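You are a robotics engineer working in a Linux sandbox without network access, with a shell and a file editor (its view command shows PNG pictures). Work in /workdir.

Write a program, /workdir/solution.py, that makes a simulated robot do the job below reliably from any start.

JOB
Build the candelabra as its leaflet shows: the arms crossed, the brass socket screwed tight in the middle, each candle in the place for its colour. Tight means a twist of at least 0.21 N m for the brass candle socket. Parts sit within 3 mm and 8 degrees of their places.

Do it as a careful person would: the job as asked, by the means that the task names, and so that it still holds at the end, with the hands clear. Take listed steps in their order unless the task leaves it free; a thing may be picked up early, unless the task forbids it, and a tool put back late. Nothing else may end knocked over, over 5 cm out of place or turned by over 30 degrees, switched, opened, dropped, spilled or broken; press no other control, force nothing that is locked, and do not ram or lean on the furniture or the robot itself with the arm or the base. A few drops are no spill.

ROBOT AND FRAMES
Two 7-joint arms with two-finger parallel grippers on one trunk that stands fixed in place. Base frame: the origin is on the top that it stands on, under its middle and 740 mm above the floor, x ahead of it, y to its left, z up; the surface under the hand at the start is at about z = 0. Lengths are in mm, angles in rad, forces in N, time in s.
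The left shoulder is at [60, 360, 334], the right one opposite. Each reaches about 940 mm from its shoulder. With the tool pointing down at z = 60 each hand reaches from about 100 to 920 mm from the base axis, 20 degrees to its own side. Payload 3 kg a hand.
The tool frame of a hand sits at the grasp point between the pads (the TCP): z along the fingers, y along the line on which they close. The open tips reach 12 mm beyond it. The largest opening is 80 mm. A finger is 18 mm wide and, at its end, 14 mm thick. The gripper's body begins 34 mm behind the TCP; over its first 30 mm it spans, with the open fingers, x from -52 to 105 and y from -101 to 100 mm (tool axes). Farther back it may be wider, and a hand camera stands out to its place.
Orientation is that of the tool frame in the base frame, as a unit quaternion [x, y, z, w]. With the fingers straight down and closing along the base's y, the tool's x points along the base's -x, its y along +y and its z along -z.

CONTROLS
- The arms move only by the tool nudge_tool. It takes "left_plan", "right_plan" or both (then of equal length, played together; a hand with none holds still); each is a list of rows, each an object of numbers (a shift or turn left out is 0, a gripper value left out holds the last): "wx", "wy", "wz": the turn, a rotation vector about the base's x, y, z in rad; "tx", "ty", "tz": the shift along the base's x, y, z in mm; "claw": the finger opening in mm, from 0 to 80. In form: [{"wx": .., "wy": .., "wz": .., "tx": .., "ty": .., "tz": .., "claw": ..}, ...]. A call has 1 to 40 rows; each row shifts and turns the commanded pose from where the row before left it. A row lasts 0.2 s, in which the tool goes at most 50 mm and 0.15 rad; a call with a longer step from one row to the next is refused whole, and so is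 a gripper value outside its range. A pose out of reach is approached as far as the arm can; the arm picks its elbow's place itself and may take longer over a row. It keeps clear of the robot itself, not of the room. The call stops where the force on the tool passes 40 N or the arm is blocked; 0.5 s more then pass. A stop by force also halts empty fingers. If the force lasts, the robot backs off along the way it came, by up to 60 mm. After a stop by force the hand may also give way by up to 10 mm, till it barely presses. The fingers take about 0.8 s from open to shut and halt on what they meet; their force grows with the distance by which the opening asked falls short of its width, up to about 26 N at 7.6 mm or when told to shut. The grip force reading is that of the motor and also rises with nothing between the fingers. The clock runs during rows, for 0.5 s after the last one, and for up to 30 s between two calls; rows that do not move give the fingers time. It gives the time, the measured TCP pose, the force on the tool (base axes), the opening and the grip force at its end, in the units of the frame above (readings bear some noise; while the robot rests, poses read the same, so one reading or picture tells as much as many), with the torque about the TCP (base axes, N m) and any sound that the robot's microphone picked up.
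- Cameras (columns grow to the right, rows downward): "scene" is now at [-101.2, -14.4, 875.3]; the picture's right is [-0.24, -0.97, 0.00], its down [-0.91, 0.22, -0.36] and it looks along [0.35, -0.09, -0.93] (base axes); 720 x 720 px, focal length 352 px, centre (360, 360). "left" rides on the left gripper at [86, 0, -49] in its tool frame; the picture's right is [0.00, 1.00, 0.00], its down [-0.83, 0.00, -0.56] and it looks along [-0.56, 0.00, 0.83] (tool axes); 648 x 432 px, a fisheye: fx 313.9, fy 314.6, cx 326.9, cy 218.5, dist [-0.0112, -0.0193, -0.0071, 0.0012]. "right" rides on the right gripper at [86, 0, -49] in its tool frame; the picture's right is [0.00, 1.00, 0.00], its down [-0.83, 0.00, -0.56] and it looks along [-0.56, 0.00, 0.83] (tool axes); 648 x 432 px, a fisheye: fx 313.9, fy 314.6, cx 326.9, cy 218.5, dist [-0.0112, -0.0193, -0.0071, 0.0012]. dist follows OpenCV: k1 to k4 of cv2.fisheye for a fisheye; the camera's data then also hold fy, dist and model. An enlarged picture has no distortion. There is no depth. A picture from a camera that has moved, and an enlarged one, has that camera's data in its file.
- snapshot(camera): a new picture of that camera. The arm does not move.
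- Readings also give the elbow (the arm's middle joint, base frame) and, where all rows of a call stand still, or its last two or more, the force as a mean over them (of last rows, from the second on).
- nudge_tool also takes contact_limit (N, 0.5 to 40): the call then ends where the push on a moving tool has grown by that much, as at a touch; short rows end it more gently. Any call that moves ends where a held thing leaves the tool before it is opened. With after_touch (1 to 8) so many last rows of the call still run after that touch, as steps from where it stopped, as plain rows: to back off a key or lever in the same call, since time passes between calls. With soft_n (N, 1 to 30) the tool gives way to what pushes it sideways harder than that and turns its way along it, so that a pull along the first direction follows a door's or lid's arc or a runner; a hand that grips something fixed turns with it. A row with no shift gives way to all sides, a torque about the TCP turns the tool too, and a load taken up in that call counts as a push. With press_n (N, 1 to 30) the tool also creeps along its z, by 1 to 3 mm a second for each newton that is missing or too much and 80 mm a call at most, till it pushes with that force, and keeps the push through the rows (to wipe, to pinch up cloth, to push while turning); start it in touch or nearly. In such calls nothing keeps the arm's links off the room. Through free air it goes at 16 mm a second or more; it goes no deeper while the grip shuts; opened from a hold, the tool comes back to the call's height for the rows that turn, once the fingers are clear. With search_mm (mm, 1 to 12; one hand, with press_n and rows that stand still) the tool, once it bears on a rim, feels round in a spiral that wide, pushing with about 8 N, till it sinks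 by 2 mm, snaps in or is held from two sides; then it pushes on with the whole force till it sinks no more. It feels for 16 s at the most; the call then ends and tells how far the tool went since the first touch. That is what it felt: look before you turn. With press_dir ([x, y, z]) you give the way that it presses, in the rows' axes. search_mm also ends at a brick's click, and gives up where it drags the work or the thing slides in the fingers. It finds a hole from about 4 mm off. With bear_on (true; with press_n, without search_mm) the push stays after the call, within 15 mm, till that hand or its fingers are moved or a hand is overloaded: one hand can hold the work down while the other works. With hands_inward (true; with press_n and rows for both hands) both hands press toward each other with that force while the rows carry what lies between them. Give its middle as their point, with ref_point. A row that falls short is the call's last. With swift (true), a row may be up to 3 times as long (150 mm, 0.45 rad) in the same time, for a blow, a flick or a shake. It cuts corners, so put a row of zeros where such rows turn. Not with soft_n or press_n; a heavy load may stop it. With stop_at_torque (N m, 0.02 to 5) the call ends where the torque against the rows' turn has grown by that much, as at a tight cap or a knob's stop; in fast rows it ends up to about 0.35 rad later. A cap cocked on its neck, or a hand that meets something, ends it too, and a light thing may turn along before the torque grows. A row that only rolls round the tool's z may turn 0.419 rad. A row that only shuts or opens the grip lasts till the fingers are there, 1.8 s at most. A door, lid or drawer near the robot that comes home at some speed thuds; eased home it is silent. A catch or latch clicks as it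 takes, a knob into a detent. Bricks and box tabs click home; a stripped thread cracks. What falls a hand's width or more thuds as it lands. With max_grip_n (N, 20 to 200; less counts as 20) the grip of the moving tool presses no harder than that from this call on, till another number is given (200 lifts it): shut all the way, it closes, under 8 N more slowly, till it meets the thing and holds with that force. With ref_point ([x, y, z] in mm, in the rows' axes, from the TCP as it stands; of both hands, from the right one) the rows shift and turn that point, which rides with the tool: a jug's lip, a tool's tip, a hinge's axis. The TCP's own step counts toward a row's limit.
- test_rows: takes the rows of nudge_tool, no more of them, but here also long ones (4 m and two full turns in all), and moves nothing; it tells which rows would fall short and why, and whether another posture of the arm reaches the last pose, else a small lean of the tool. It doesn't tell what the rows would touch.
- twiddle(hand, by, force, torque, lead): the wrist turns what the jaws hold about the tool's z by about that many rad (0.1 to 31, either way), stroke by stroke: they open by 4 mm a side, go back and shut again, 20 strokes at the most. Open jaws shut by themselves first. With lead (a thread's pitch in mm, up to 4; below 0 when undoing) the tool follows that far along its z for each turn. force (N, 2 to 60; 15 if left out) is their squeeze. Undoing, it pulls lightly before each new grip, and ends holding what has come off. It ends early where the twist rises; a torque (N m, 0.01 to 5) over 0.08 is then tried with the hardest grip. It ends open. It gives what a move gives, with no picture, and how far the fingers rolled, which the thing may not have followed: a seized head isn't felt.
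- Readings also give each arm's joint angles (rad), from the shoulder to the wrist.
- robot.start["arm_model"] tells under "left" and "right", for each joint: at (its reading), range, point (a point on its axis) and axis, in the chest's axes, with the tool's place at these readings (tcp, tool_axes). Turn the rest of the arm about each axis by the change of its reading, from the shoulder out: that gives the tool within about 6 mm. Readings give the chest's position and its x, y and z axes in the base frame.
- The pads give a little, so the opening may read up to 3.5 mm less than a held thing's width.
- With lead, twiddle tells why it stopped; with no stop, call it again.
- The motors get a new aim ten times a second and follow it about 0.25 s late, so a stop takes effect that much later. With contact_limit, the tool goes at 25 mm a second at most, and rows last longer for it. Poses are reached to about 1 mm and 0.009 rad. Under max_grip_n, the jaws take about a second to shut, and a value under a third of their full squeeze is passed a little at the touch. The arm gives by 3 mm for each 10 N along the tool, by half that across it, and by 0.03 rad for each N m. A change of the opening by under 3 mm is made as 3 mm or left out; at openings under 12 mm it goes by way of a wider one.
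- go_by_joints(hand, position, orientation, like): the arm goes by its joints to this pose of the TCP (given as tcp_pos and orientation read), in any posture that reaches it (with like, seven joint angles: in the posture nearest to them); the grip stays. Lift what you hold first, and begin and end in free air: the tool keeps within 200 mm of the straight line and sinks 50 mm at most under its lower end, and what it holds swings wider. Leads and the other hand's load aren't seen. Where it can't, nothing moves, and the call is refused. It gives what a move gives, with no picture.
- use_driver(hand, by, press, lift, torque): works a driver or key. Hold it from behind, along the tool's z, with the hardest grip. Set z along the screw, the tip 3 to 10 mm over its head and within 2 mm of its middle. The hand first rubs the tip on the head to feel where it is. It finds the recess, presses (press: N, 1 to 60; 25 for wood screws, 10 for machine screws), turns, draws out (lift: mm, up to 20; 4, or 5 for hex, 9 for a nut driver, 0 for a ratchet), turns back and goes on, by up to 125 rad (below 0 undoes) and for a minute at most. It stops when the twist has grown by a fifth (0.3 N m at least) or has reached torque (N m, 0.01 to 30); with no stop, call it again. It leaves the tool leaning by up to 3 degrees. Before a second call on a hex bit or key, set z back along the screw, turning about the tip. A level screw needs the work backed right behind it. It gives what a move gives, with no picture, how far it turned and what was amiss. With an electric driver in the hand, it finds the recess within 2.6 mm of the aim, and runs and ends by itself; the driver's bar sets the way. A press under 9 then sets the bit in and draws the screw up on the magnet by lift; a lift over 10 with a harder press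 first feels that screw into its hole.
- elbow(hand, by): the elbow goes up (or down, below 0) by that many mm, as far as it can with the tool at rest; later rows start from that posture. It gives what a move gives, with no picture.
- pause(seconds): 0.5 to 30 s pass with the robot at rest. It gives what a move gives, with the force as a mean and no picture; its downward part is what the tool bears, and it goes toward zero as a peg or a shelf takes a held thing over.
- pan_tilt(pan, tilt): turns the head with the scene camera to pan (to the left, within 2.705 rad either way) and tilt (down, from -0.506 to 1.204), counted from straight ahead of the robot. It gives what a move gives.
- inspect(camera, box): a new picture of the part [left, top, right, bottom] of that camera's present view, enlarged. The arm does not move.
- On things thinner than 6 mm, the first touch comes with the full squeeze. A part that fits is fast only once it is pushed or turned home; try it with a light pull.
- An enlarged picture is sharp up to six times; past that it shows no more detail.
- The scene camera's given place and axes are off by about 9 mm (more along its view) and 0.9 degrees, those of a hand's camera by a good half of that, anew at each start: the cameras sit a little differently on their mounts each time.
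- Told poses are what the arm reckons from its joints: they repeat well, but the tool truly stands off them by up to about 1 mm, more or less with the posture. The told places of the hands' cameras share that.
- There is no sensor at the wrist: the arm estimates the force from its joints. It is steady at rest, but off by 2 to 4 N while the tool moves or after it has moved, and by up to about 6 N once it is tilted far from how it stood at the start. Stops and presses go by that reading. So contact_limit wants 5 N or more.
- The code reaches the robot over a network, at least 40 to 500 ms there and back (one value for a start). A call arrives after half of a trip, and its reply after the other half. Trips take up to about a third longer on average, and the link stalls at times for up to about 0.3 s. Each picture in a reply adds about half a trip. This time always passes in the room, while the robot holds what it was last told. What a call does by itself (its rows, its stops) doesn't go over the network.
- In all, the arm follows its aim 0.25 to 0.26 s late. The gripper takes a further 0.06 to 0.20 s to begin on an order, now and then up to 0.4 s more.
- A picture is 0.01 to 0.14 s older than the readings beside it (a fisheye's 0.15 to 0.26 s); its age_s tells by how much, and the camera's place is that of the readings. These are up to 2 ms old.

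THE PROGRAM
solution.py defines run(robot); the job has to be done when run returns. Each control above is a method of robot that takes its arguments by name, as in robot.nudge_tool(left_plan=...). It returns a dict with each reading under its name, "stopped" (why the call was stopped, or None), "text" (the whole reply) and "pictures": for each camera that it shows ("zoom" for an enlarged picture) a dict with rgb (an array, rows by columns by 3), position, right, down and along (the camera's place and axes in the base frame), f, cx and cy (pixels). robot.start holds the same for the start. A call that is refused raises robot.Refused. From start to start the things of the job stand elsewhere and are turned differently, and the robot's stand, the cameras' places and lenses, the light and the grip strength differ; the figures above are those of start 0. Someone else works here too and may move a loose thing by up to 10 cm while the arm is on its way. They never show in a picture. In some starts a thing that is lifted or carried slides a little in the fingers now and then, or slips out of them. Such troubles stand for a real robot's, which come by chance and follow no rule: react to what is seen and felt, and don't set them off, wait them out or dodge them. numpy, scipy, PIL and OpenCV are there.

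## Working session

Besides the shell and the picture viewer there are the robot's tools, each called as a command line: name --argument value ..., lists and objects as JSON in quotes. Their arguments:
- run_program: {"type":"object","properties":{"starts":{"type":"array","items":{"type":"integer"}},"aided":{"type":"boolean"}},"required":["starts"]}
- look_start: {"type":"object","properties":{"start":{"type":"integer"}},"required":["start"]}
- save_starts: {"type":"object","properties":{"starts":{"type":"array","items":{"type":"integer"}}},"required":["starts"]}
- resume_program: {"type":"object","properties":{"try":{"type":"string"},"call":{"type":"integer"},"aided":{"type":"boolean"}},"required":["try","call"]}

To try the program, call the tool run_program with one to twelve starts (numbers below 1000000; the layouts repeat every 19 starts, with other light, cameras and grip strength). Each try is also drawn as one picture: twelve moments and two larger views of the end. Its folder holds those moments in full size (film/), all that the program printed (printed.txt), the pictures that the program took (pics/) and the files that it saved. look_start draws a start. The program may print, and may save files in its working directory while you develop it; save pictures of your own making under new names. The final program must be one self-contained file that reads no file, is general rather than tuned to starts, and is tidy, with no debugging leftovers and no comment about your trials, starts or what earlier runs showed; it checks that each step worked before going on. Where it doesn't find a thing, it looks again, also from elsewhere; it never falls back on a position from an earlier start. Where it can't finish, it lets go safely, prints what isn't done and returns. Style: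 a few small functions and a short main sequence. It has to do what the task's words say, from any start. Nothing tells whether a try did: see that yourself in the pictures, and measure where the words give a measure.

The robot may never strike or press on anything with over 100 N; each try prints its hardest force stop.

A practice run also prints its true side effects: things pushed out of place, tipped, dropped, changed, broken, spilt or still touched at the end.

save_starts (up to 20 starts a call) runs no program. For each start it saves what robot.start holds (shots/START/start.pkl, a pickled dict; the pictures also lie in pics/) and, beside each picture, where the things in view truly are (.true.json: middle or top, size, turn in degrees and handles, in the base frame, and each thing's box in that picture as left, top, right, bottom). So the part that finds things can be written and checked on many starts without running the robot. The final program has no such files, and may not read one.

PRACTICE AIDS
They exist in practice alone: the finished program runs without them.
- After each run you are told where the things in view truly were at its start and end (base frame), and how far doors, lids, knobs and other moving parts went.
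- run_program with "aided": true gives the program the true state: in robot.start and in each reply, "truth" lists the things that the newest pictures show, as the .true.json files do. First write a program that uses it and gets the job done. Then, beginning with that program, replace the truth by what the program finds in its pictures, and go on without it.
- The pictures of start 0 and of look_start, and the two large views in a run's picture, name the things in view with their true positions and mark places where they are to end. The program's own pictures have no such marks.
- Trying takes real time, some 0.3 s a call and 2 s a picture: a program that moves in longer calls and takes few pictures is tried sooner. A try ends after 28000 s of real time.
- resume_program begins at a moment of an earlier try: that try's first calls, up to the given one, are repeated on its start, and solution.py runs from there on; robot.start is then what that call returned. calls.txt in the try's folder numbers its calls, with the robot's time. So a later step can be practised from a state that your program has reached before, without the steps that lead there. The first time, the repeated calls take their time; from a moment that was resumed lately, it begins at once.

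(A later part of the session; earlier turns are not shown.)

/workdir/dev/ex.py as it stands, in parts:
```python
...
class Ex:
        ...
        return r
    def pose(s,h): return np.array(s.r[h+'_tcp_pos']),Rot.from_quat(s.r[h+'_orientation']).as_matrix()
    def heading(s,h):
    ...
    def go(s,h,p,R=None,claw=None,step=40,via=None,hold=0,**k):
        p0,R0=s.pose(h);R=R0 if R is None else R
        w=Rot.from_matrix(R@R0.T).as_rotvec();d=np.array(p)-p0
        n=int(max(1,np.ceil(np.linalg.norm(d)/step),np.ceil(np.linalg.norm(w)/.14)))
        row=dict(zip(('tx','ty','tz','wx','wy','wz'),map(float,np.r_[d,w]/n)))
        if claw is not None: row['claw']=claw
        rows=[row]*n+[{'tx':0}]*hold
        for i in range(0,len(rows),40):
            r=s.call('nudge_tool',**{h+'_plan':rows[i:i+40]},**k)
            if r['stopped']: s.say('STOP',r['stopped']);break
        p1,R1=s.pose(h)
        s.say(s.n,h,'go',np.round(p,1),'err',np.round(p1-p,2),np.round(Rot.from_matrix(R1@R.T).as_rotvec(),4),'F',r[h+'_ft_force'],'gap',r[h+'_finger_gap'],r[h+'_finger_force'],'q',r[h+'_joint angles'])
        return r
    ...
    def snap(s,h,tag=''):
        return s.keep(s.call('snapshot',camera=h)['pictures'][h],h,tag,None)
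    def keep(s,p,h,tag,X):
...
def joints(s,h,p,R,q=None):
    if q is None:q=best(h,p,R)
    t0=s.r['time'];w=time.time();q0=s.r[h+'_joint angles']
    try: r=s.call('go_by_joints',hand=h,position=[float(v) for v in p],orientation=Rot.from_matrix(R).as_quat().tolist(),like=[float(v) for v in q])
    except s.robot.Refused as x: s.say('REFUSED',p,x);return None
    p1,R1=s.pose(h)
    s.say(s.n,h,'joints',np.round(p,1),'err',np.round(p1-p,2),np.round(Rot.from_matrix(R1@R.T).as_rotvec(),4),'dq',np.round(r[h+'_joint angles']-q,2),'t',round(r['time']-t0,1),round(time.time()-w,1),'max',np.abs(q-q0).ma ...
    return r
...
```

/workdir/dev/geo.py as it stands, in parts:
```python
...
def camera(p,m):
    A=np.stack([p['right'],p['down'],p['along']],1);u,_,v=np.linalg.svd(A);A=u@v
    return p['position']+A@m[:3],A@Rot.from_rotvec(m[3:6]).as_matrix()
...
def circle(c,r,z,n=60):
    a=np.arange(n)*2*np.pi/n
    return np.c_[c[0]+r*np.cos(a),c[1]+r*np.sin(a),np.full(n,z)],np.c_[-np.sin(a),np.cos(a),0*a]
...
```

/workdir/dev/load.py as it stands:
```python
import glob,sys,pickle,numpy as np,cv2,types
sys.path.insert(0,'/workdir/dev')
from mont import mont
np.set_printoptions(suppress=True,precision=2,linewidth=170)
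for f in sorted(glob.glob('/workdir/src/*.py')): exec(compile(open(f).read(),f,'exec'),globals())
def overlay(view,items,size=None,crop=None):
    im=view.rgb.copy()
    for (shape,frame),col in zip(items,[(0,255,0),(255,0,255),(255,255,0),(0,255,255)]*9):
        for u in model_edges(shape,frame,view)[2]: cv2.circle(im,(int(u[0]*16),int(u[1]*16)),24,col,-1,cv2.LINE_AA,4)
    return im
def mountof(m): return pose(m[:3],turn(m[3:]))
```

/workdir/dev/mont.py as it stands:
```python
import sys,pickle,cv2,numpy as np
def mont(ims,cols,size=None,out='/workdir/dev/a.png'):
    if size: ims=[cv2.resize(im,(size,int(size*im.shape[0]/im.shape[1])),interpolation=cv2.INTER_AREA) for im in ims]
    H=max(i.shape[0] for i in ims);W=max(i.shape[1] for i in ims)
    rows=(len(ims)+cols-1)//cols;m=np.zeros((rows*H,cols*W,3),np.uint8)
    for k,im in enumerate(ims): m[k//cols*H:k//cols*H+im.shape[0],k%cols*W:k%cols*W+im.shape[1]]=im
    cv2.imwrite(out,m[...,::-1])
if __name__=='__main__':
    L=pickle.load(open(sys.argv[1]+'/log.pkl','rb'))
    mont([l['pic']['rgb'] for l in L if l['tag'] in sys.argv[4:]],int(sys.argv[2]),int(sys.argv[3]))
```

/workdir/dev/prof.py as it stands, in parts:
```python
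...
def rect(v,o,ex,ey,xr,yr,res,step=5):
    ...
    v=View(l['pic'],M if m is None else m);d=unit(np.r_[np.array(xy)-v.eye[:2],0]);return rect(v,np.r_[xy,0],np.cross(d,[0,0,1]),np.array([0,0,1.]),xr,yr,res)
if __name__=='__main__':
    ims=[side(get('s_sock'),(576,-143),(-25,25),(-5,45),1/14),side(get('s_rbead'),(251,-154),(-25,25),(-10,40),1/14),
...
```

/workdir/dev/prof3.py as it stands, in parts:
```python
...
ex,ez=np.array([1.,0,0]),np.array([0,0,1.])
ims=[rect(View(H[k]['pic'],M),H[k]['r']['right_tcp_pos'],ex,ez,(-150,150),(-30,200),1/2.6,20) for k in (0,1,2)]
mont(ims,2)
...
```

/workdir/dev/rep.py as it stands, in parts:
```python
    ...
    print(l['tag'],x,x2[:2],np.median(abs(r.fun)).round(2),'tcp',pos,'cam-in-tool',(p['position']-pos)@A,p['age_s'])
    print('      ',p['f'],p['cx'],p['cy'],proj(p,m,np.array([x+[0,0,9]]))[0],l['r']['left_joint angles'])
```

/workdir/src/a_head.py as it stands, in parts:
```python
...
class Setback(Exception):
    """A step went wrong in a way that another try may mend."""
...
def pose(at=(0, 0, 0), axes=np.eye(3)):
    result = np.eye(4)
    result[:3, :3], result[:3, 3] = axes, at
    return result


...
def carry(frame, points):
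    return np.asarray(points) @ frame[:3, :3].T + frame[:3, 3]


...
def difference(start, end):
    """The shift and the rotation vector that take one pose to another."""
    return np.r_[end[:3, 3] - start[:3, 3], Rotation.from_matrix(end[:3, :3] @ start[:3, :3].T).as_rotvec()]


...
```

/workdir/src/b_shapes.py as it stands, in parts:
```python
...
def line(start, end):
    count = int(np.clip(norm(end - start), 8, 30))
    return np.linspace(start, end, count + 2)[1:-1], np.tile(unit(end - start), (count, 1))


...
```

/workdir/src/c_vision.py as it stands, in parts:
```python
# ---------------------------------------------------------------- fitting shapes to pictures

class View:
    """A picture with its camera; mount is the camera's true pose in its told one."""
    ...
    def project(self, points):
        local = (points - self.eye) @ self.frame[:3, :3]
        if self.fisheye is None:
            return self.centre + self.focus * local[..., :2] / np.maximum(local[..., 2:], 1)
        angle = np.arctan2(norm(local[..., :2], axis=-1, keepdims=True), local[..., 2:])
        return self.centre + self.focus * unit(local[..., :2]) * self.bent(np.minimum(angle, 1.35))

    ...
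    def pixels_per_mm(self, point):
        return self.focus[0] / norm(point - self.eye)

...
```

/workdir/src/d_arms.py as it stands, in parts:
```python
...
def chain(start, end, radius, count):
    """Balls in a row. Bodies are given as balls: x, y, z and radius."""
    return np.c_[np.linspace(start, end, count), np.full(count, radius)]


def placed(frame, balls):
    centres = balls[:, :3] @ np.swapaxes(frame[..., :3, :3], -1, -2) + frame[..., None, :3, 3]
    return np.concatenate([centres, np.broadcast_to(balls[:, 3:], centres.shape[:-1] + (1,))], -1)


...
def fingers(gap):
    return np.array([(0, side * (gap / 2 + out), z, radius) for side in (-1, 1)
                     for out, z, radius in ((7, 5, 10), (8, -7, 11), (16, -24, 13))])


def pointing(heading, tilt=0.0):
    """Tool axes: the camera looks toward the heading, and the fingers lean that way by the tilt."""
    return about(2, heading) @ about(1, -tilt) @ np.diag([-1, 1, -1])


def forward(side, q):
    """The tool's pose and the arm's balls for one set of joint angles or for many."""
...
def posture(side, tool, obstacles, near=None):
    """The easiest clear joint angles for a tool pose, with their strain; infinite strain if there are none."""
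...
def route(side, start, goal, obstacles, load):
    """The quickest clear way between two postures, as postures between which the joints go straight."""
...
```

```bash
cd /workdir; cat >> src/b_shapes.py <<'E'
E
cat > src/e_hand.py <<'E'
# ---------------------------------------------------------------- a hand

class Hand:
    """One arm with its gripper and its camera."""

    def __init__(self, robot, side):
        self.robot, self.side = robot, side
        self.read(robot.start)
        self.aim = self.tool
        self.lens = robot.start['pictures'][side]
        self.camera = inv(self.tool) @ View(self.lens, np.eye(4)).told
        self.mount = np.eye(4)
        self.part = self.hold = None

    def read(self, reply):
        at, turned, self.joints, self.force, self.torque, self.gap = (
            np.array(reply['%s_%s' % (self.side, name)]) for name in
            ('tcp_pos', 'orientation', 'joint angles', 'ft_force', 'wrist_torque', 'finger_gap'))
        self.tool = pose(at, Rotation.from_quat(turned).as_matrix())

    def call(self, control, **arguments):
        try:
            reply = getattr(self.robot, control)(**arguments)
        except self.robot.Refused as refusal:
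            raise Setback('%s was refused: %s' % (control, refusal))
        self.read(reply)
        if reply['stopped']:
            self.aim = self.tool
        return reply

    def rows(self, goal, step):
        way = difference(self.aim, goal)
        count = int(min(max(norm(way[:3]) / step, norm(way[3:]) / 0.12) + 1, 36))
        return [dict(zip(('tx', 'ty', 'tz', 'wx', 'wy', 'wz'), map(float, way / count)))] * count

    def nudge(self, rows, **options):
        return self.call('nudge_tool', **{self.side + '_plan': rows}, **options)['stopped']

    def glide(self, goal, step=25, rest=0, **options):
        """Goes in a straight line, step mm a row. Tells whether it came through without a stop."""
        rows, self.aim = self.rows(goal, step) + [{'tx': 0}] * rest, goal
        return not self.nudge(rows, **options)

    def can_glide(self, goal):
        return 'would fall short' not in ' '.join(self.robot.test_rows(**{self.side + '_plan': self.rows(goal, 25)}))

    def swing(self, start, end, goal=None):
        """Goes by the joints, in stages so short that the tool keeps near the straight line."""
        path = forward(self.side, np.linspace(start, end, 15))[0][:, :3, 3]
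        if norm(path - np.linspace(path[0], path[-1], 15), axis=1).max() > 150 or path[:, 2].min() < path[[0, -1], 2].min() - 35:
            self.swing(start, (start + end) / 2)
            return self.swing((start + end) / 2, end, goal)
        goal = forward(self.side, end)[0] if goal is None else goal
        reply = self.call('go_by_joints', hand=self.side, position=goal[:3, 3].tolist(), like=end.tolist(),
                          orientation=Rotation.from_matrix(goal[:3, :3]).as_quat().tolist())
        if reply['stopped']:
            raise Setback('the %s arm was stopped: %s' % (self.side, reply['stopped']))
        self.aim = goal

    def jaws(self, opening, **options):
        self.nudge([{'claw': float(np.clip(opening, 0, 80))}], **options)

    def rest(self, seconds=0.5):
        self.call('pause', seconds=seconds)

    def overview(self):
        return View(self.robot.snapshot(camera=self.side)['pictures'][self.side], self.mount)

    def look(self, point, radius):
        """An enlarged view of the ball around a point."""
        lens = View(self.lens, self.mount)
        local = carry(lens.frame @ inv(self.tool @ self.camera @ self.mount), point)
        half = np.clip(radius * lens.pixels_per_mm(local), 54, 200)
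        x, y = np.clip(lens.project(local), half, np.array(lens.rgb.shape[1::-1]) - half)
        reply = self.robot.inspect(camera=self.side, box=[int(x - half), int(y - half), int(x + half), int(y + half)])
        return View(reply['pictures']['zoom'], self.mount)

    def load(self):
        """The fingers and what they hold, as balls in the tool frame."""
        return np.vstack([fingers(self.gap)] + ([placed(self.hold, self.part.kind.balls)] if self.part else []))

    def body(self):
        tool, arm = forward(self.side, self.joints)
        shoulder = np.r_[SHOULDER * (1, -SIDES[self.side], 1), 125]
        return np.vstack([arm, shoulder, placed(tool, np.vstack([PALM, self.load()]))])
E
cat > dev/wrap.py <<'E'
"""development wrapper: loads src/, logs calls and fits"""
import glob,time,pickle,os,traceback,numpy as np,cv2
np.set_printoptions(suppress=True,precision=2,linewidth=220)
G={'__name__':'sol'}
import sys,types
mod=types.ModuleType('sol');sys.modules['sol']=mod;G=mod.__dict__
for f in sorted(glob.glob('/workdir/src/*.py')): exec(compile(open(f).read(),f,'exec'),G)
S=types.SimpleNamespace(n=0,t=0,out=None,t0=time.time(),views=0,fits=[])
def say(*a):
    if S.out is None: S.out=open('log.txt','w')
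    print('%4d %6.1f|'%(S.n,S.t),*a,file=S.out,flush=True)
class Robot:
    def __init__(s,robot): s.r=robot;s.start=robot.start;s.Refused=robot.Refused
    def __getattr__(s,name):
        def call(**k):
            side=k.get('hand') or next((h for h in('left','right') if h+'_plan' in k),None) or getattr(s,'last')
            s.__dict__['last']=side
            d={a:(np.round(b,2).tolist() if isinstance(b,(list,float)) else b) for a,b in k.items() if not a.endswith('_plan') and a not in('hand','orientation','like')}
            if side and side+'_plan' in k:
                P=k[side+'_plan'];d['rows']=len(P);d['by']=np.array([sum(r.get(c,0) for r in P) for c in('tx','ty','tz','wx','wy','wz')])
                if any('claw' in r for r in P): d['claw']=[round(r['claw'],1) for r in P if 'claw' in r][-1]
            try: r=getattr(s.r,name)(**k)
            except s.r.Refused as e: S.n+=1;say(name,side,d,'REFUSED',e);raise
            S.n+=1;S.t=r.get('time',S.t)
            for p in (r.get('pictures') or {}).values(): p['n']=S.n
            extra=[l for l in r['text'].split('\n') if l and not l.startswith(('left_','right_','chest','head','time'))]
            if name in('inspect','snapshot'): return r
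            if 'time' in r and side: say(name[:5],side[0],' '.join('%s=%s'%kv for kv in d.items()),'->',r[side+'_tcp_pos'],'F',r[side+'_ft_force'],'T',r[side+'_wrist_torque'],'gap',r[side+'_finger_gap'],r[side+'_finger_force'],
                ('q %s'%np.array(r[side+'_joint angles'])) if name in('go_by_joints','twiddle') else '',('STOPPED '+str(r['stopped'])) if r['stopped'] else '',' / '.join(extra))
            else: say(name,side,d,' / '.join(extra)[:300])
            return r
        return call
    last=None
V=G['View'];init=V.__init__
def vinit(s,p,m): init(s,p,m);s.n=p.get('n',0);s.picture=p
V.__init__=vinit
def draw(view,shape,frame,name):
    im=view.rgb.copy()
    for u in G['model_edges'](shape,frame,view)[2]: cv2.circle(im,(int(u[0]*16),int(u[1]*16)),20,(0,255,0),-1,cv2.LINE_AA,4)
    cv2.putText(im,'%d %s'%(view.n,name),(5,28),0,.9,(255,255,0),2);os.makedirs('ov',exist_ok=True);S.views+=1
    cv2.imwrite('ov/%04d_%d.jpg'%(view.n,S.views),im[...,::-1])
def describe(T): return '%s yaw %.3f lean %.3f'%(T[:3,3],G['yaw_of'](T),G['lean_of'](T))
def keep(tag,view,**k):
    S.fits.append(dict(tag=tag,pic=view.picture,frame=view.frame,**k))
def save():
    for f in S.fits:
        p=f['pic']
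        if 'jpg' not in p: p['jpg']=cv2.imencode('.jpg',p['rgb'],[1,97,cv2.IMWRITE_JPEG_SAMPLING_FACTOR,cv2.IMWRITE_JPEG_SAMPLING_FACTOR_444])[1]
    for f in S.fits: f['pic']={k:v for k,v in f['pic'].items() if k!='rgb'}
    pickle.dump(S.fits,open('log.pkl','wb'))
def guarded(main):
    def run(robot):
        try: main(Robot(robot))
        except Exception: say(traceback.format_exc());print(traceback.format_exc()[-600:])
        finally: say('real',round(time.time()-S.t0),'cpu',round(time.process_time()));save()
    return run
E
cat >> dev/load.py <<'E'
def log(run):
    L=pickle.load(open(glob.glob('/workdir/runs/%s*/log.pkl'%run)[0],'rb'))
    for l in L:
        l['pic']['rgb']=cv2.imdecode(l['pic']['jpg'],1);v=View(l['pic'],np.eye(4));l['mount']=inv(v.told)@l['frame'];l['view']=View(l['pic'],l['mount'])
    return L
E
cat > solution.py <<'E'
import sys; sys.path.insert(0,'/workdir/dev')
import wrap; from wrap import say,keep,draw,describe
globals().update({k:v for k,v in wrap.G.items() if not k.startswith('__')})
def goto(hand,other,T,obs):
    obs=np.vstack([obs,other.body()])
    q,s=posture(hand.side,T,obs)
    if q is None: say('no posture');return False
    way=route(hand.side,hand.joints,q,obs,hand.load())
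    for a,b in zip(way,way[1:]): hand.swing(a,b,T if b is way[-1] else None)
    return True
def main(robot):
    L,R=Hand(robot,'left'),Hand(robot,'right')
    obs=np.vstack([TABLE,TRUNK,chain((365,-228,0),(365,-228,130),10,10),chain((440,50,70),(464,245,70),35,6),chain((560,-200,100),(560,-560,100),60,8),chain((620,-200,220),(620,-560,220),60,8)])
    L.mount=np.load('/workdir/dev/mL0.npy')
    goto(R,L,pose((200,-700,330),pointing(-1.2)),obs)
    def views(hand,other,tag,X,rad,specs):
        for h,b,z in specs:
            T=pose(np.array([X[0]-b*np.cos(h),X[1]-b*np.sin(h),X[2]+z]),pointing(h))
            if goto(hand,other,T,obs):
                hand.rest(1.0);keep(tag,hand.look(X,rad),X=X)
                if tag=='stem': keep('foot',hand.look((365,-228,50),75),X=X)
    def three(h,z=45): return [(h-1.2,0,z),(h,-70,z+25),(h+1.2,0,z),(h+2.2,0,z+50)]
    views(L,R,'stem',(365,-228,128),18,[(-2.3,0,45),(-1.7,0,45),(-1.1,0,45),(-.5,0,45),(0.1,0,45),(-1.1,-86,60),(-1.1,0,130),(-2.3,-60,90),(0.1,60,90)])
    views(L,R,'pan',(179,-148,5),30,[(-2.6,0,65),(-1.35,-60,100),(-0.1,0,65),(-1.35,60,120)])
    views(L,R,'rbead',(251,-154,13),24,[(-2.6,0,55),(-1.35,-70,150),(-0.1,0,55),(-1.35,0,150)])
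    views(L,R,'larm',(254,0,6),30,three(-1.3))
    views(L,R,'end',(353.5,-10.5,12),22,three(-1.3,55))
    views(L,R,'collar',(514,-45,6),20,three(-1.3))
    views(L,R,'sock',(576,-143,25),28,[(-2.6,0,165),(-1.35,-70,160),(-1.2,0,60),(-.5,0,60)])
    views(L,R,'candle',(440,58,70),35,three(-1.3,70))
    views(L,R,'lbead',(294,277,17),26,three(-.9,55))
    for hand,other in((L,R),(R,L)):
        if hand is R: goto(L,R,pose((200,700,330),pointing(1.2)),obs)
        s=SIDES[hand.side]
        for az in(-1.2,-.45,.3,1.1):
            a=az*s
            if goto(hand,other,pose((60+430*np.cos(a),360*s+430*np.sin(a),420),pointing(a,-.35)),obs): hand.rest();keep('survey',hand.overview())
    views(R,L,'stemR',(365,-228,128),18,[(-1.2,0,45),(-.4,0,45),(.4,0,45),(1.2,0,45),(2,0,45),(.4,-86,60),(.4,0,130)])
run=wrap.guarded(main)
E
python3 -c "import solution"
```

```text
(no output)
```

run_program --starts '[0]'

```text
start 0: the program ran to its end; ended at 135 s after 99 calls; force stops 1, the hardest at 40 N; side effects: none; picture: runs/008_start0/film.png
truly, at the start (base frame, mm): candelabra foot middle [365.0, -228.0, 67.0], turned -72.0 degrees; long wooden bead middle [294.0, 277.0, 17.0], turned -40.0 degrees; long candle arm middle [254.0, 0.0, 13.0], turned -6.0 degrees; round wooden bead middle [251.0, -154.0, 13.0], turned 72.0 degrees; short candle arm middle [567.0, 180.0, 13.0], turned -128.0 degrees; brass collar middle [514.0, -45.0, 6.0], turned -167.0 degrees; drip pan middle [179.0, -148.0, 5.0], turned 23.0 degrees; drip pan middle [204.0, -335.0, 5.0], turned 81.0 degrees; silver candle socket middle [576.0, -143.0, 20.0], turned 11.0 degrees; drip pan middle [285.0, -600.0, 5.0], turned 72.0 degrees; silver candle socket middle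 [429.0, -392.0, 20.0], turned -42.0 degrees; silver candle socket middle [331.0, -403.0, 20.0], turned 121.0 degrees; drip pan middle [177.0, -228.0, 5.0], turned -89.0 degrees; red dinner candle middle [452.0, 149.0, 50.0], turned -97.0 degrees; cream dinner candle middle [464.0, 240.0, 50.0], turned -97.0 degrees; cream dinner candle middle [446.0, 104.0, 50.0], turned -97.0 degrees
truly, at the end (base frame, mm): candelabra foot middle [365.0, -228.0, 67.0], turned -72.0 degrees; long wooden bead middle [294.0, 277.0, 17.0], turned -40.0 degrees; long candle arm middle [254.0, 0.0, 13.0], turned -6.0 degrees; round wooden bead middle [251.0, -154.0, 13.0], turned 72.0 degrees; short candle arm middle [567.0, 180.0, 13.0], turned -128.0 degrees; brass collar middle [514.0, -45.0, 6.0], turned -167.0 degrees; drip pan middle [179.0, -148.0, 5.0], turned 23.0 degrees; drip pan middle [204.0, -335.0, 5.0], turned 81.0 degrees; silver candle socket middle [576.0, -143.0, 20.0], turned 11.0 degrees; drip pan middle [285.0, -600.0, 5.0], turned 72.0 degrees; silver candle socket middle [429.0, -392.0, 20.0], turned -42.0 degrees; drip pan middle [86.0, -488.0, 5.0], turned 18.0 degrees; silver candle socket middle [331.0, -403.0, 20.0], turned 121.0 degrees; drip pan middle [177.0, -228.0, 5.0], turned -89.0 degrees; silver candle socket middle [220.0, -441.0, 20.0], turned 13.0 degrees; red dinner candle middle [452.0, 149.0, 50.0], turned -97.0 degrees
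on.py", line 19, in views
    if goto(hand,other,T,obs):
       ~~~~^^^^^^^^^^^^^^^^^^
  File "solution.py", line 9, in goto
    for a,b in zip(way,way[1:]): hand.swing(a,b,T if b is way[-1] else None)
                                 ~~~~~~~~~~^^^^^^^^^^^^^^^^^^^^^^^^^^^^^^^^^
  File "/workdir/src/e_hand.py", line 57, in swing
    raise Setback('the %s arm was stopped: %s' % (self.side, reply['stopped']))
sol.Setback: the left arm was stopped: stopped (left hand): the force on the tool passed its limit at 40 N (the readings are from after the stop); the commanded pose is now the measured one
```

```bash
cd /workdir; tail -32 runs/008_start0/log.txt | cut -c1-260; ls runs/008_start0/film
```

```text
  80  105.7| pause l seconds=1.0 -> [353.3, -11.0, 67.1] F [1.1, -1.4, 0.9] T [-0.09, -0.03, -0.05] gap 79.9 0.0   
  82  108.0| go_by l position=[353.5, -10.5, 117.0] -> [353.5, -10.5, 116.8] F [2.4, -0.9, -0.1] T [0.03, 0.14, -0.11] gap 79.9 0.0 q [ 1.13  0.19 -0.22  2.49  0.09  0.47  1.74]  
  83  109.5| pause l seconds=1.0 -> [353.5, -10.5, 116.7] F [2.3, -0.9, 0.0] T [0.0, 0.13, -0.12] gap 79.9 0.0   
  85  115.3| go_by l position=[514.0, -45.0, 51.0] -> [513.6, -45.3, 51.2] F [1.0, 0.1, -0.9] T [-0.15, 0.09, -0.28] gap 79.9 0.0 q [ 0.68  0.62  0.05  1.97 -0.06  0.55 -1.73]  
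  86  116.8| pause l seconds=1.0 -> [513.7, -45.3, 51.3] F [1.1, 0.0, -0.9] T [-0.13, 0.09, -0.3] gap 79.9 0.0   
  88  119.5| go_by l position=[532.72, -112.45, 76.0] -> [532.4, -113.1, 75.8] F [1.0, -0.3, -0.4] T [0.07, 0.06, -0.18] gap 79.9 0.0 q [ 0.76  0.71  0.02  1.72 -0.02  0.72 -0.5 ]  
  89  121.0| pause l seconds=1.0 -> [532.5, -113.0, 75.9] F [1.2, -0.3, -0.3] T [0.07, 0.07, -0.17] gap 79.9 0.0   
  91  123.7| go_by l position=[514.0, -45.0, 51.0] -> [514.2, -45.4, 50.9] F [1.1, -0.3, 0.4] T [-0.04, -0.02, -0.09] gap 79.9 0.0 q [ 0.72  0.62  0.01  1.98 -0.01  0.54  0.64]  
  92  125.2| pause l seconds=1.0 -> [514.3, -45.3, 51.0] F [1.1, 0.0, 0.5] T [-0.04, 0.0, -0.12] gap 79.9 0.1   
  94  126.6| go_by l position=[514.53, -45.33, 160.87] -> [514.8, -45.0, 160.8] F [0.4, 0.0, 0.7] T [-0.06, -0.12, -0.15] gap 79.9 0.1 q [ 0.71  0.4   0.01  2.   -0.01  0.74  0.64]  
  95  128.7| go_by l position=[514.0, -45.0, 101.0] -> [514.4, -44.8, 101.0] F [2.8, -0.9, -0.6] T [-0.06, 0.25, -0.05] gap 79.9 0.1 q [0.73 0.51 0.   2.   0.01 0.63 1.62]  
  96  130.3| pause l seconds=1.0 -> [514.5, -44.7, 101.1] F [2.8, -0.9, -0.6] T [-0.05, 0.25, -0.06] gap 79.9 0.0   
  98  133.4| go_by l position=[612.26, 360.0, 357.48] -> [612.1, 360.6, 357.4] F [-0.2, -1.3, 0.6] T [0.04, -0.03, -0.05] gap 79.9 0.1 q [ 0.14  0.   -0.14  2.    0.    1.15 -0.  ]  
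  99  135.3| go_by l position=[576.0, -143.0, 190.0] -> [657.9, 196.2, 314.9] F [0.2, -0.5, -0.8] T [0.0, 0.04, -0.13] gap 79.9 0.0 q [ 0.35  0.24 -0.08  1.8  -0.01  1.11 -0.62] STOPPED stopped (left hand): the force on the tool passed its limit at 40 N (the r
  99  135.3| Traceback (most recent call last):
  File "/workdir/dev/wrap.py", line 53, in run
    try: main(Robot(robot))
         ~~~~^^^^^^^^^^^^^^
  File "solution.py", line 29, in main
    views(L,R,'sock',(576,-143,25),28,[(-2.6,0,165),(-1.35,-70,160),(-1.2,0,60),(-.5,0,60)])
    ~~~~~^^^^^^^^^^^^^^^^^^^^^^^^^^^^^^^^^^^^^^^^^^^^^^^^^^^^^^^^^^^^^^^^^^^^^^^^^^^^^^^^^^^
  File "solution.py", line 19, in views
    if goto(hand,other,T,obs):
       ~~~~^^^^^^^^^^^^^^^^^^
  File "solution.py", line 9, in goto
    for a,b in zip(way,way[1:]): hand.swing(a,b,T if b is way[-1] else None)
                                 ~~~~~~~~~~^^^^^^^^^^^^^^^^^^^^^^^^^^^^^^^^^
  File "/workdir/src/e_hand.py", line 57, in swing
    raise Setback('the %s arm was stopped: %s' % (self.side, reply['stopped']))
sol.Setback: the left arm was stopped: stopped (left hand): the force on the tool passed its limit at 40 N (the readings are from after the stop); the commanded pose is now the measured one

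  99  135.3| real 120 cpu 6
00_0s.png
01_11s.png
02_22s.png
03_33s.png
04_45s.png
05_58s.png
06_69s.png
07_81s.png
08_95s.png
09_108s.png
10_124s.png
11_135s.png
```

View /workdir/runs/008_start0/film.png

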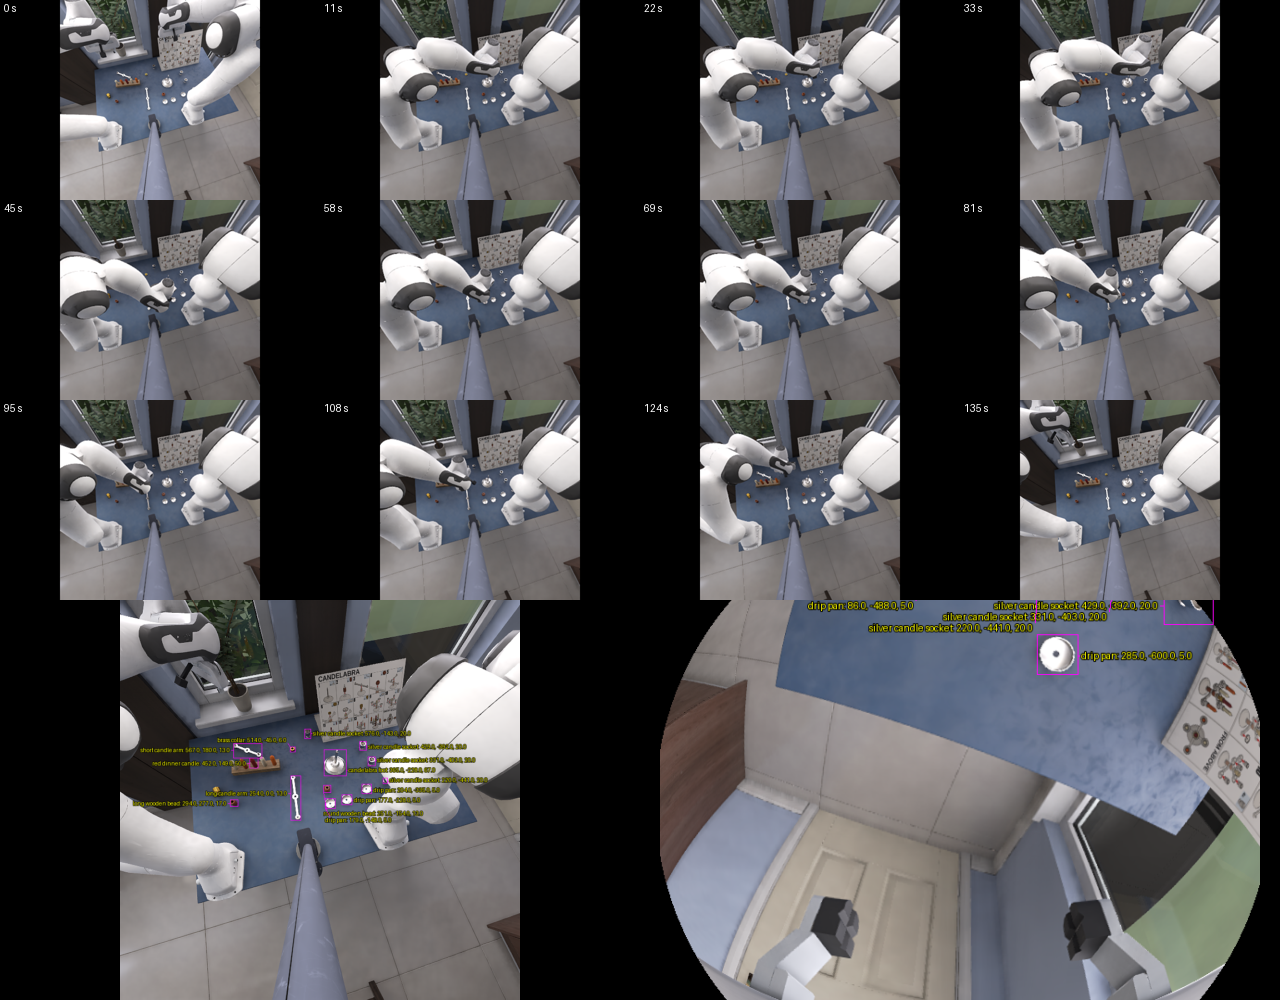

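```bash
cd /workdir/dev; cat > t3.py <<'E'
from prof import *
ims=[]
for k in range(19):
    s=pickle.load(open('/workdir/shots/%d/start.pkl'%k,'rb'));v=View(s['pictures']['scene'],np.eye(4))
    im=rect(v,(0,0,0),np.array([0,-1.,0]),np.array([1.,0,0]),(-900,900),(-250,1000),3.6,200);cv2.putText(im,str(k),(20,40),0,1,(255,0,0),2);ims.append(im)
mont(ims,4)
mont([pickle.load(open('/workdir/shots/%d/start.pkl'%k,'rb'))['pictures']['right']['rgb'] for k in range(12)],3,600,out='b.png')
E
python3 t3.py
```

```text
(no output)
```

View /workdir/dev/a.png

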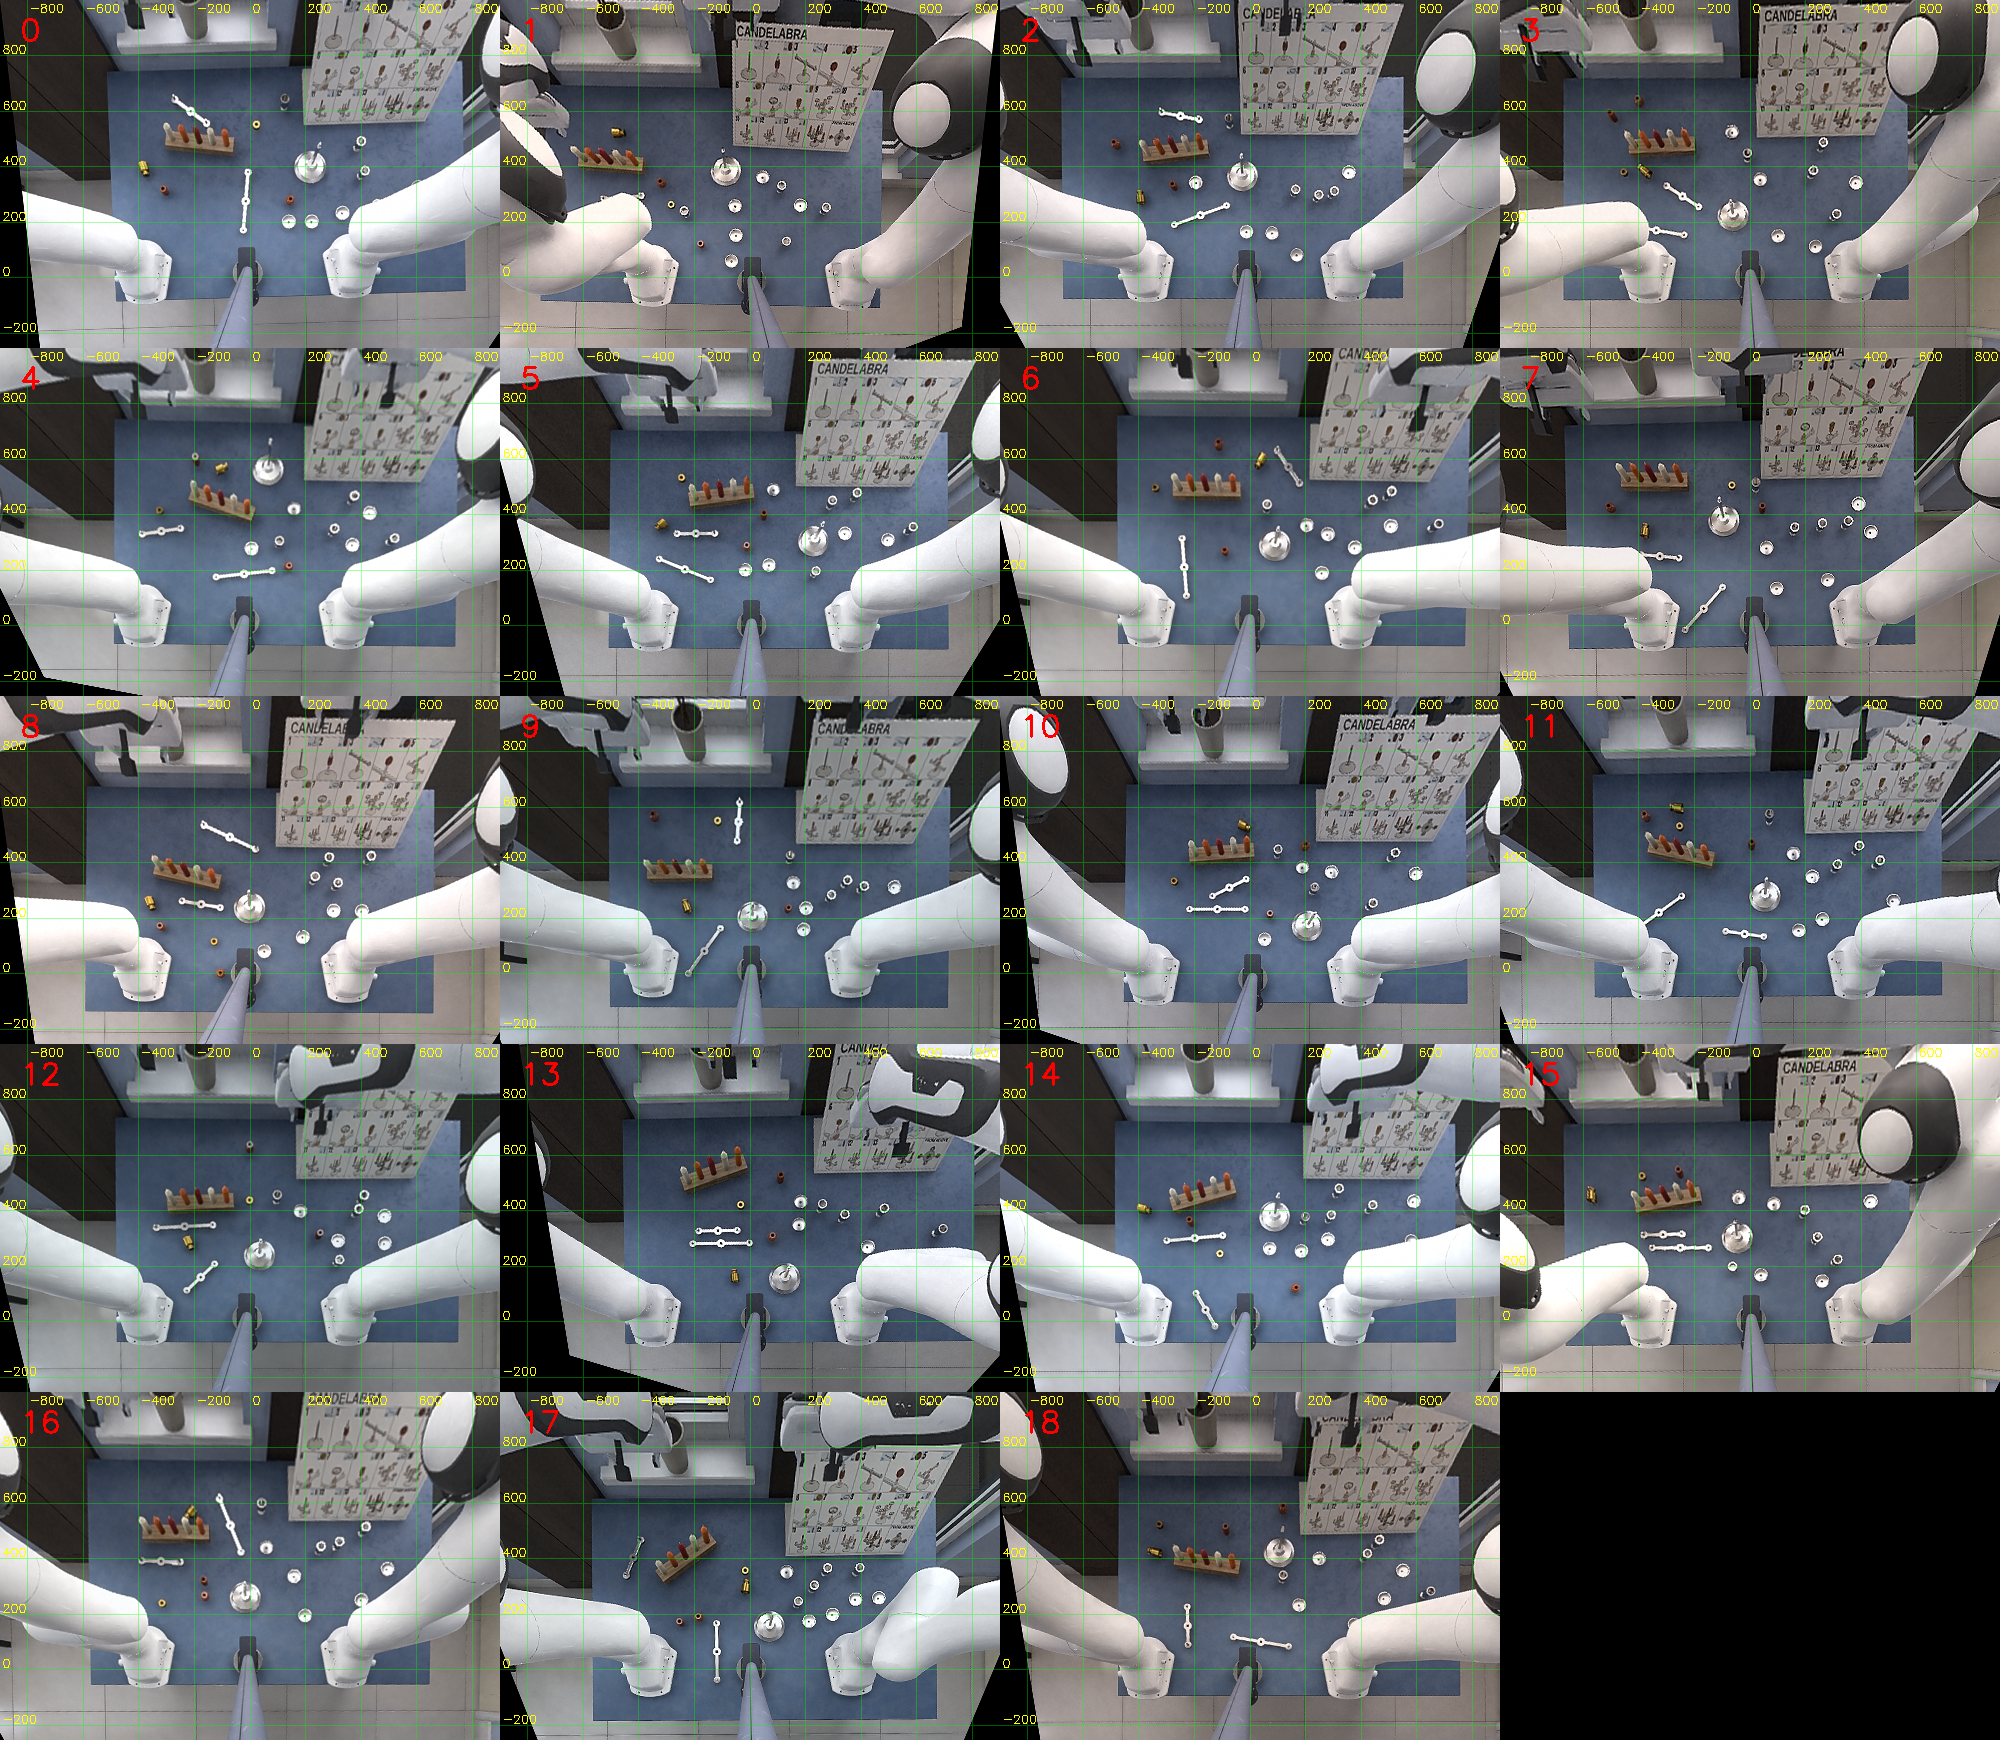

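View /workdir/dev/b.png

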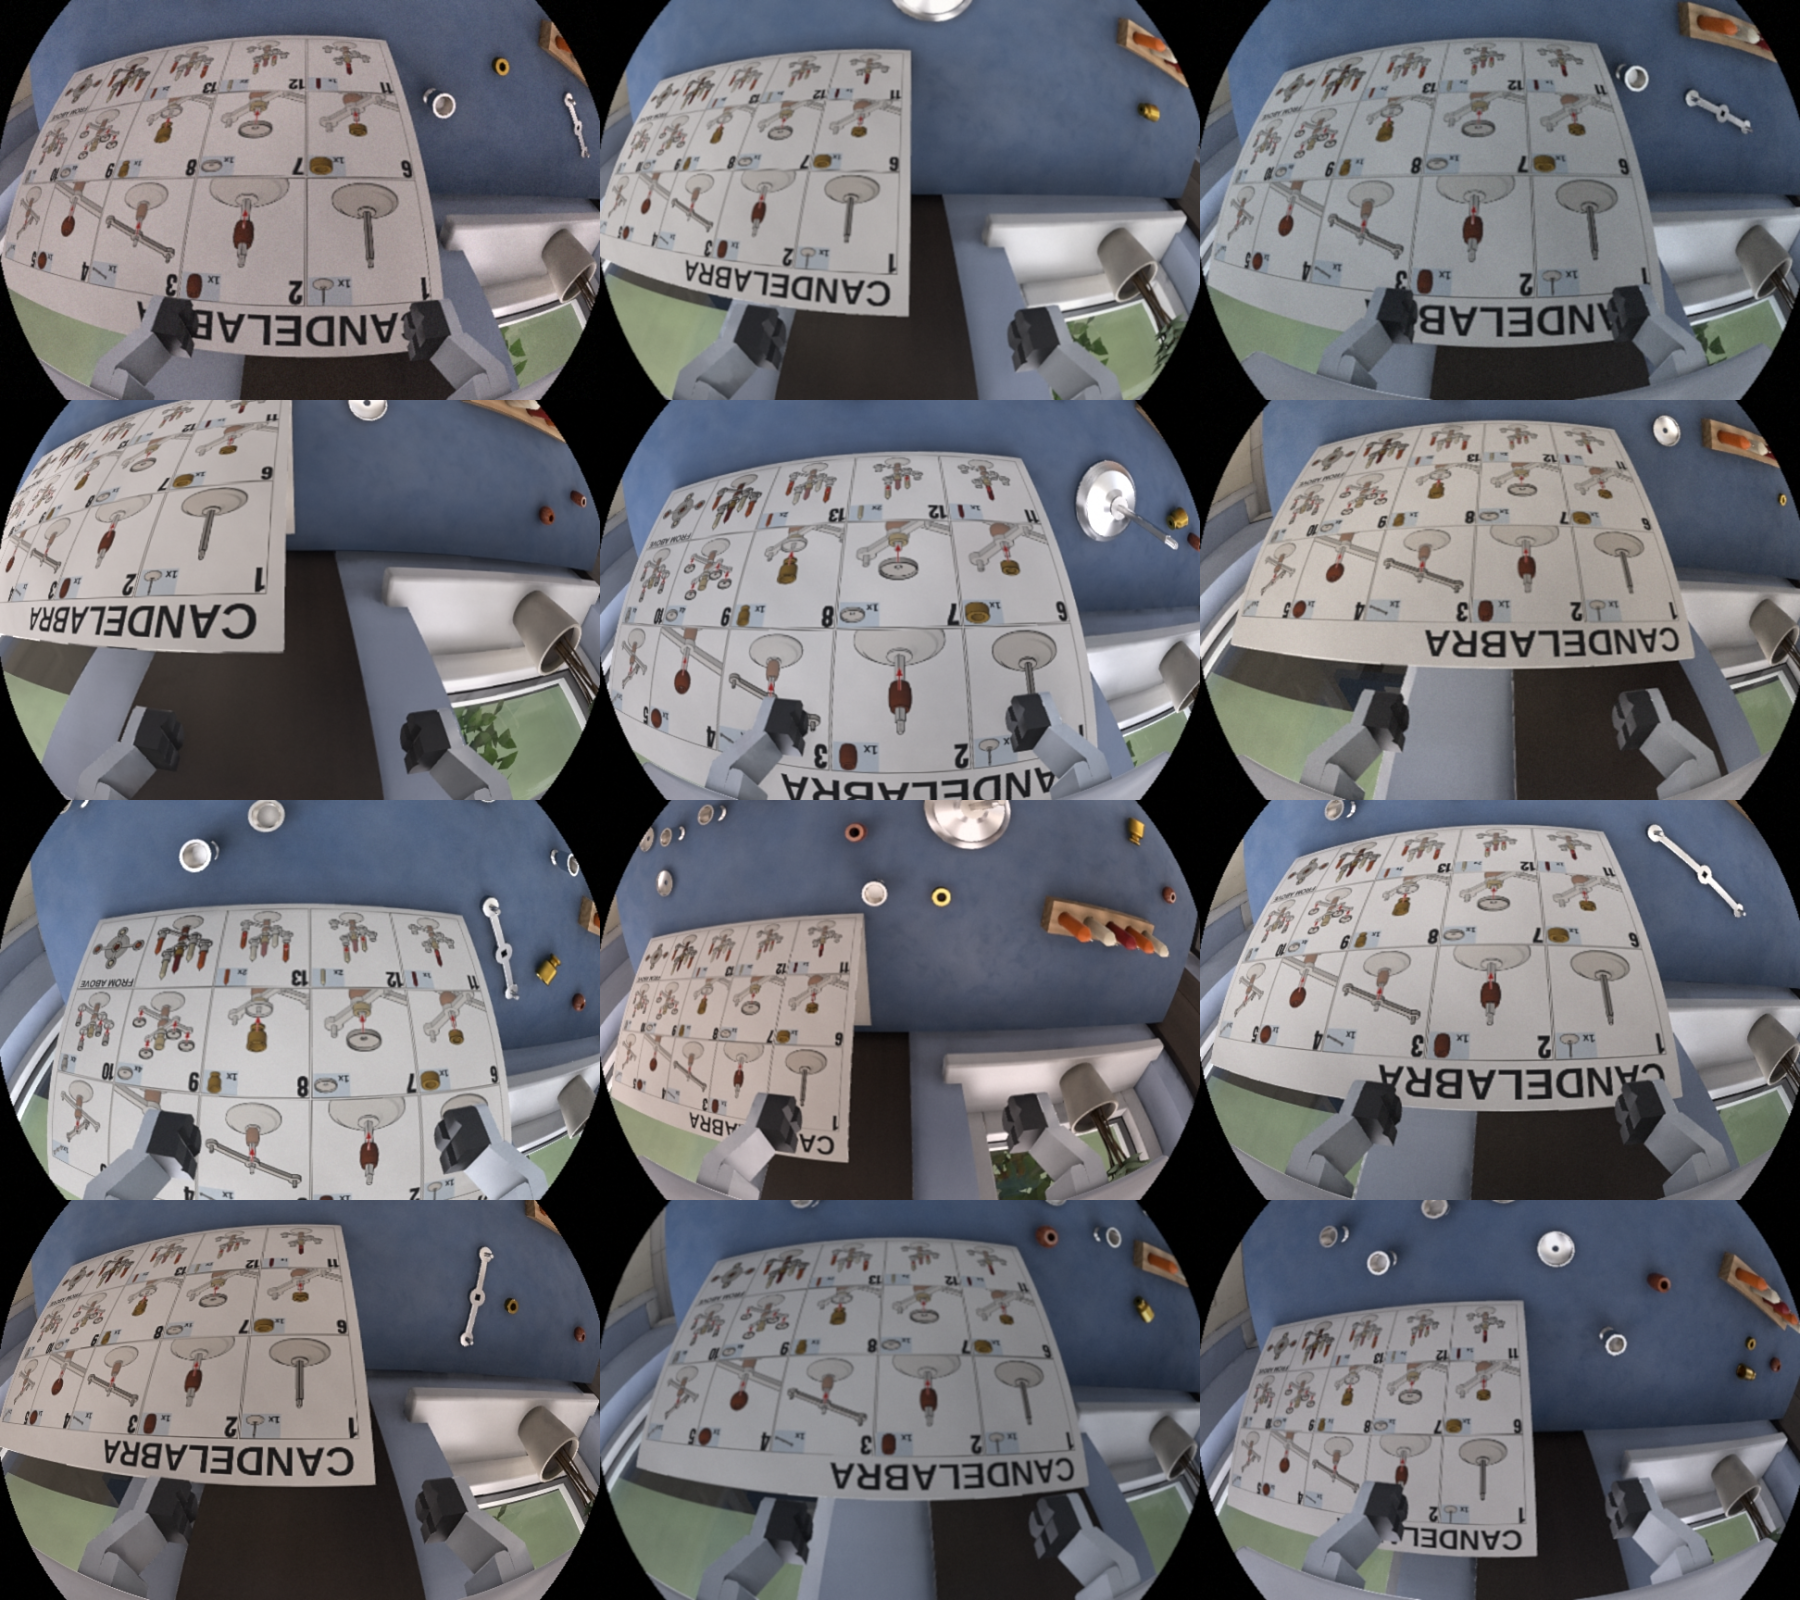

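```bash
cd /workdir/dev; python3 - <<'E'
from load import *
L=log('008')
print([(l['tag']) for l in L])
mont([l['pic']['rgb'] for l in L if l['tag'] in('stem','foot')][:12],4,480)
E
```

```text
['stem', 'foot', 'stem', 'foot', 'stem', 'foot', 'stem', 'foot', 'stem', 'foot', 'stem', 'foot', 'stem', 'foot', 'stem', 'foot', 'stem', 'foot', 'pan', 'pan', 'pan', 'rbead', 'rbead', 'rbead', 'rbead', 'larm', 'larm', 'larm', 'larm', 'end', 'end', 'end', 'end', 'collar', 'collar', 'collar', 'collar']
```

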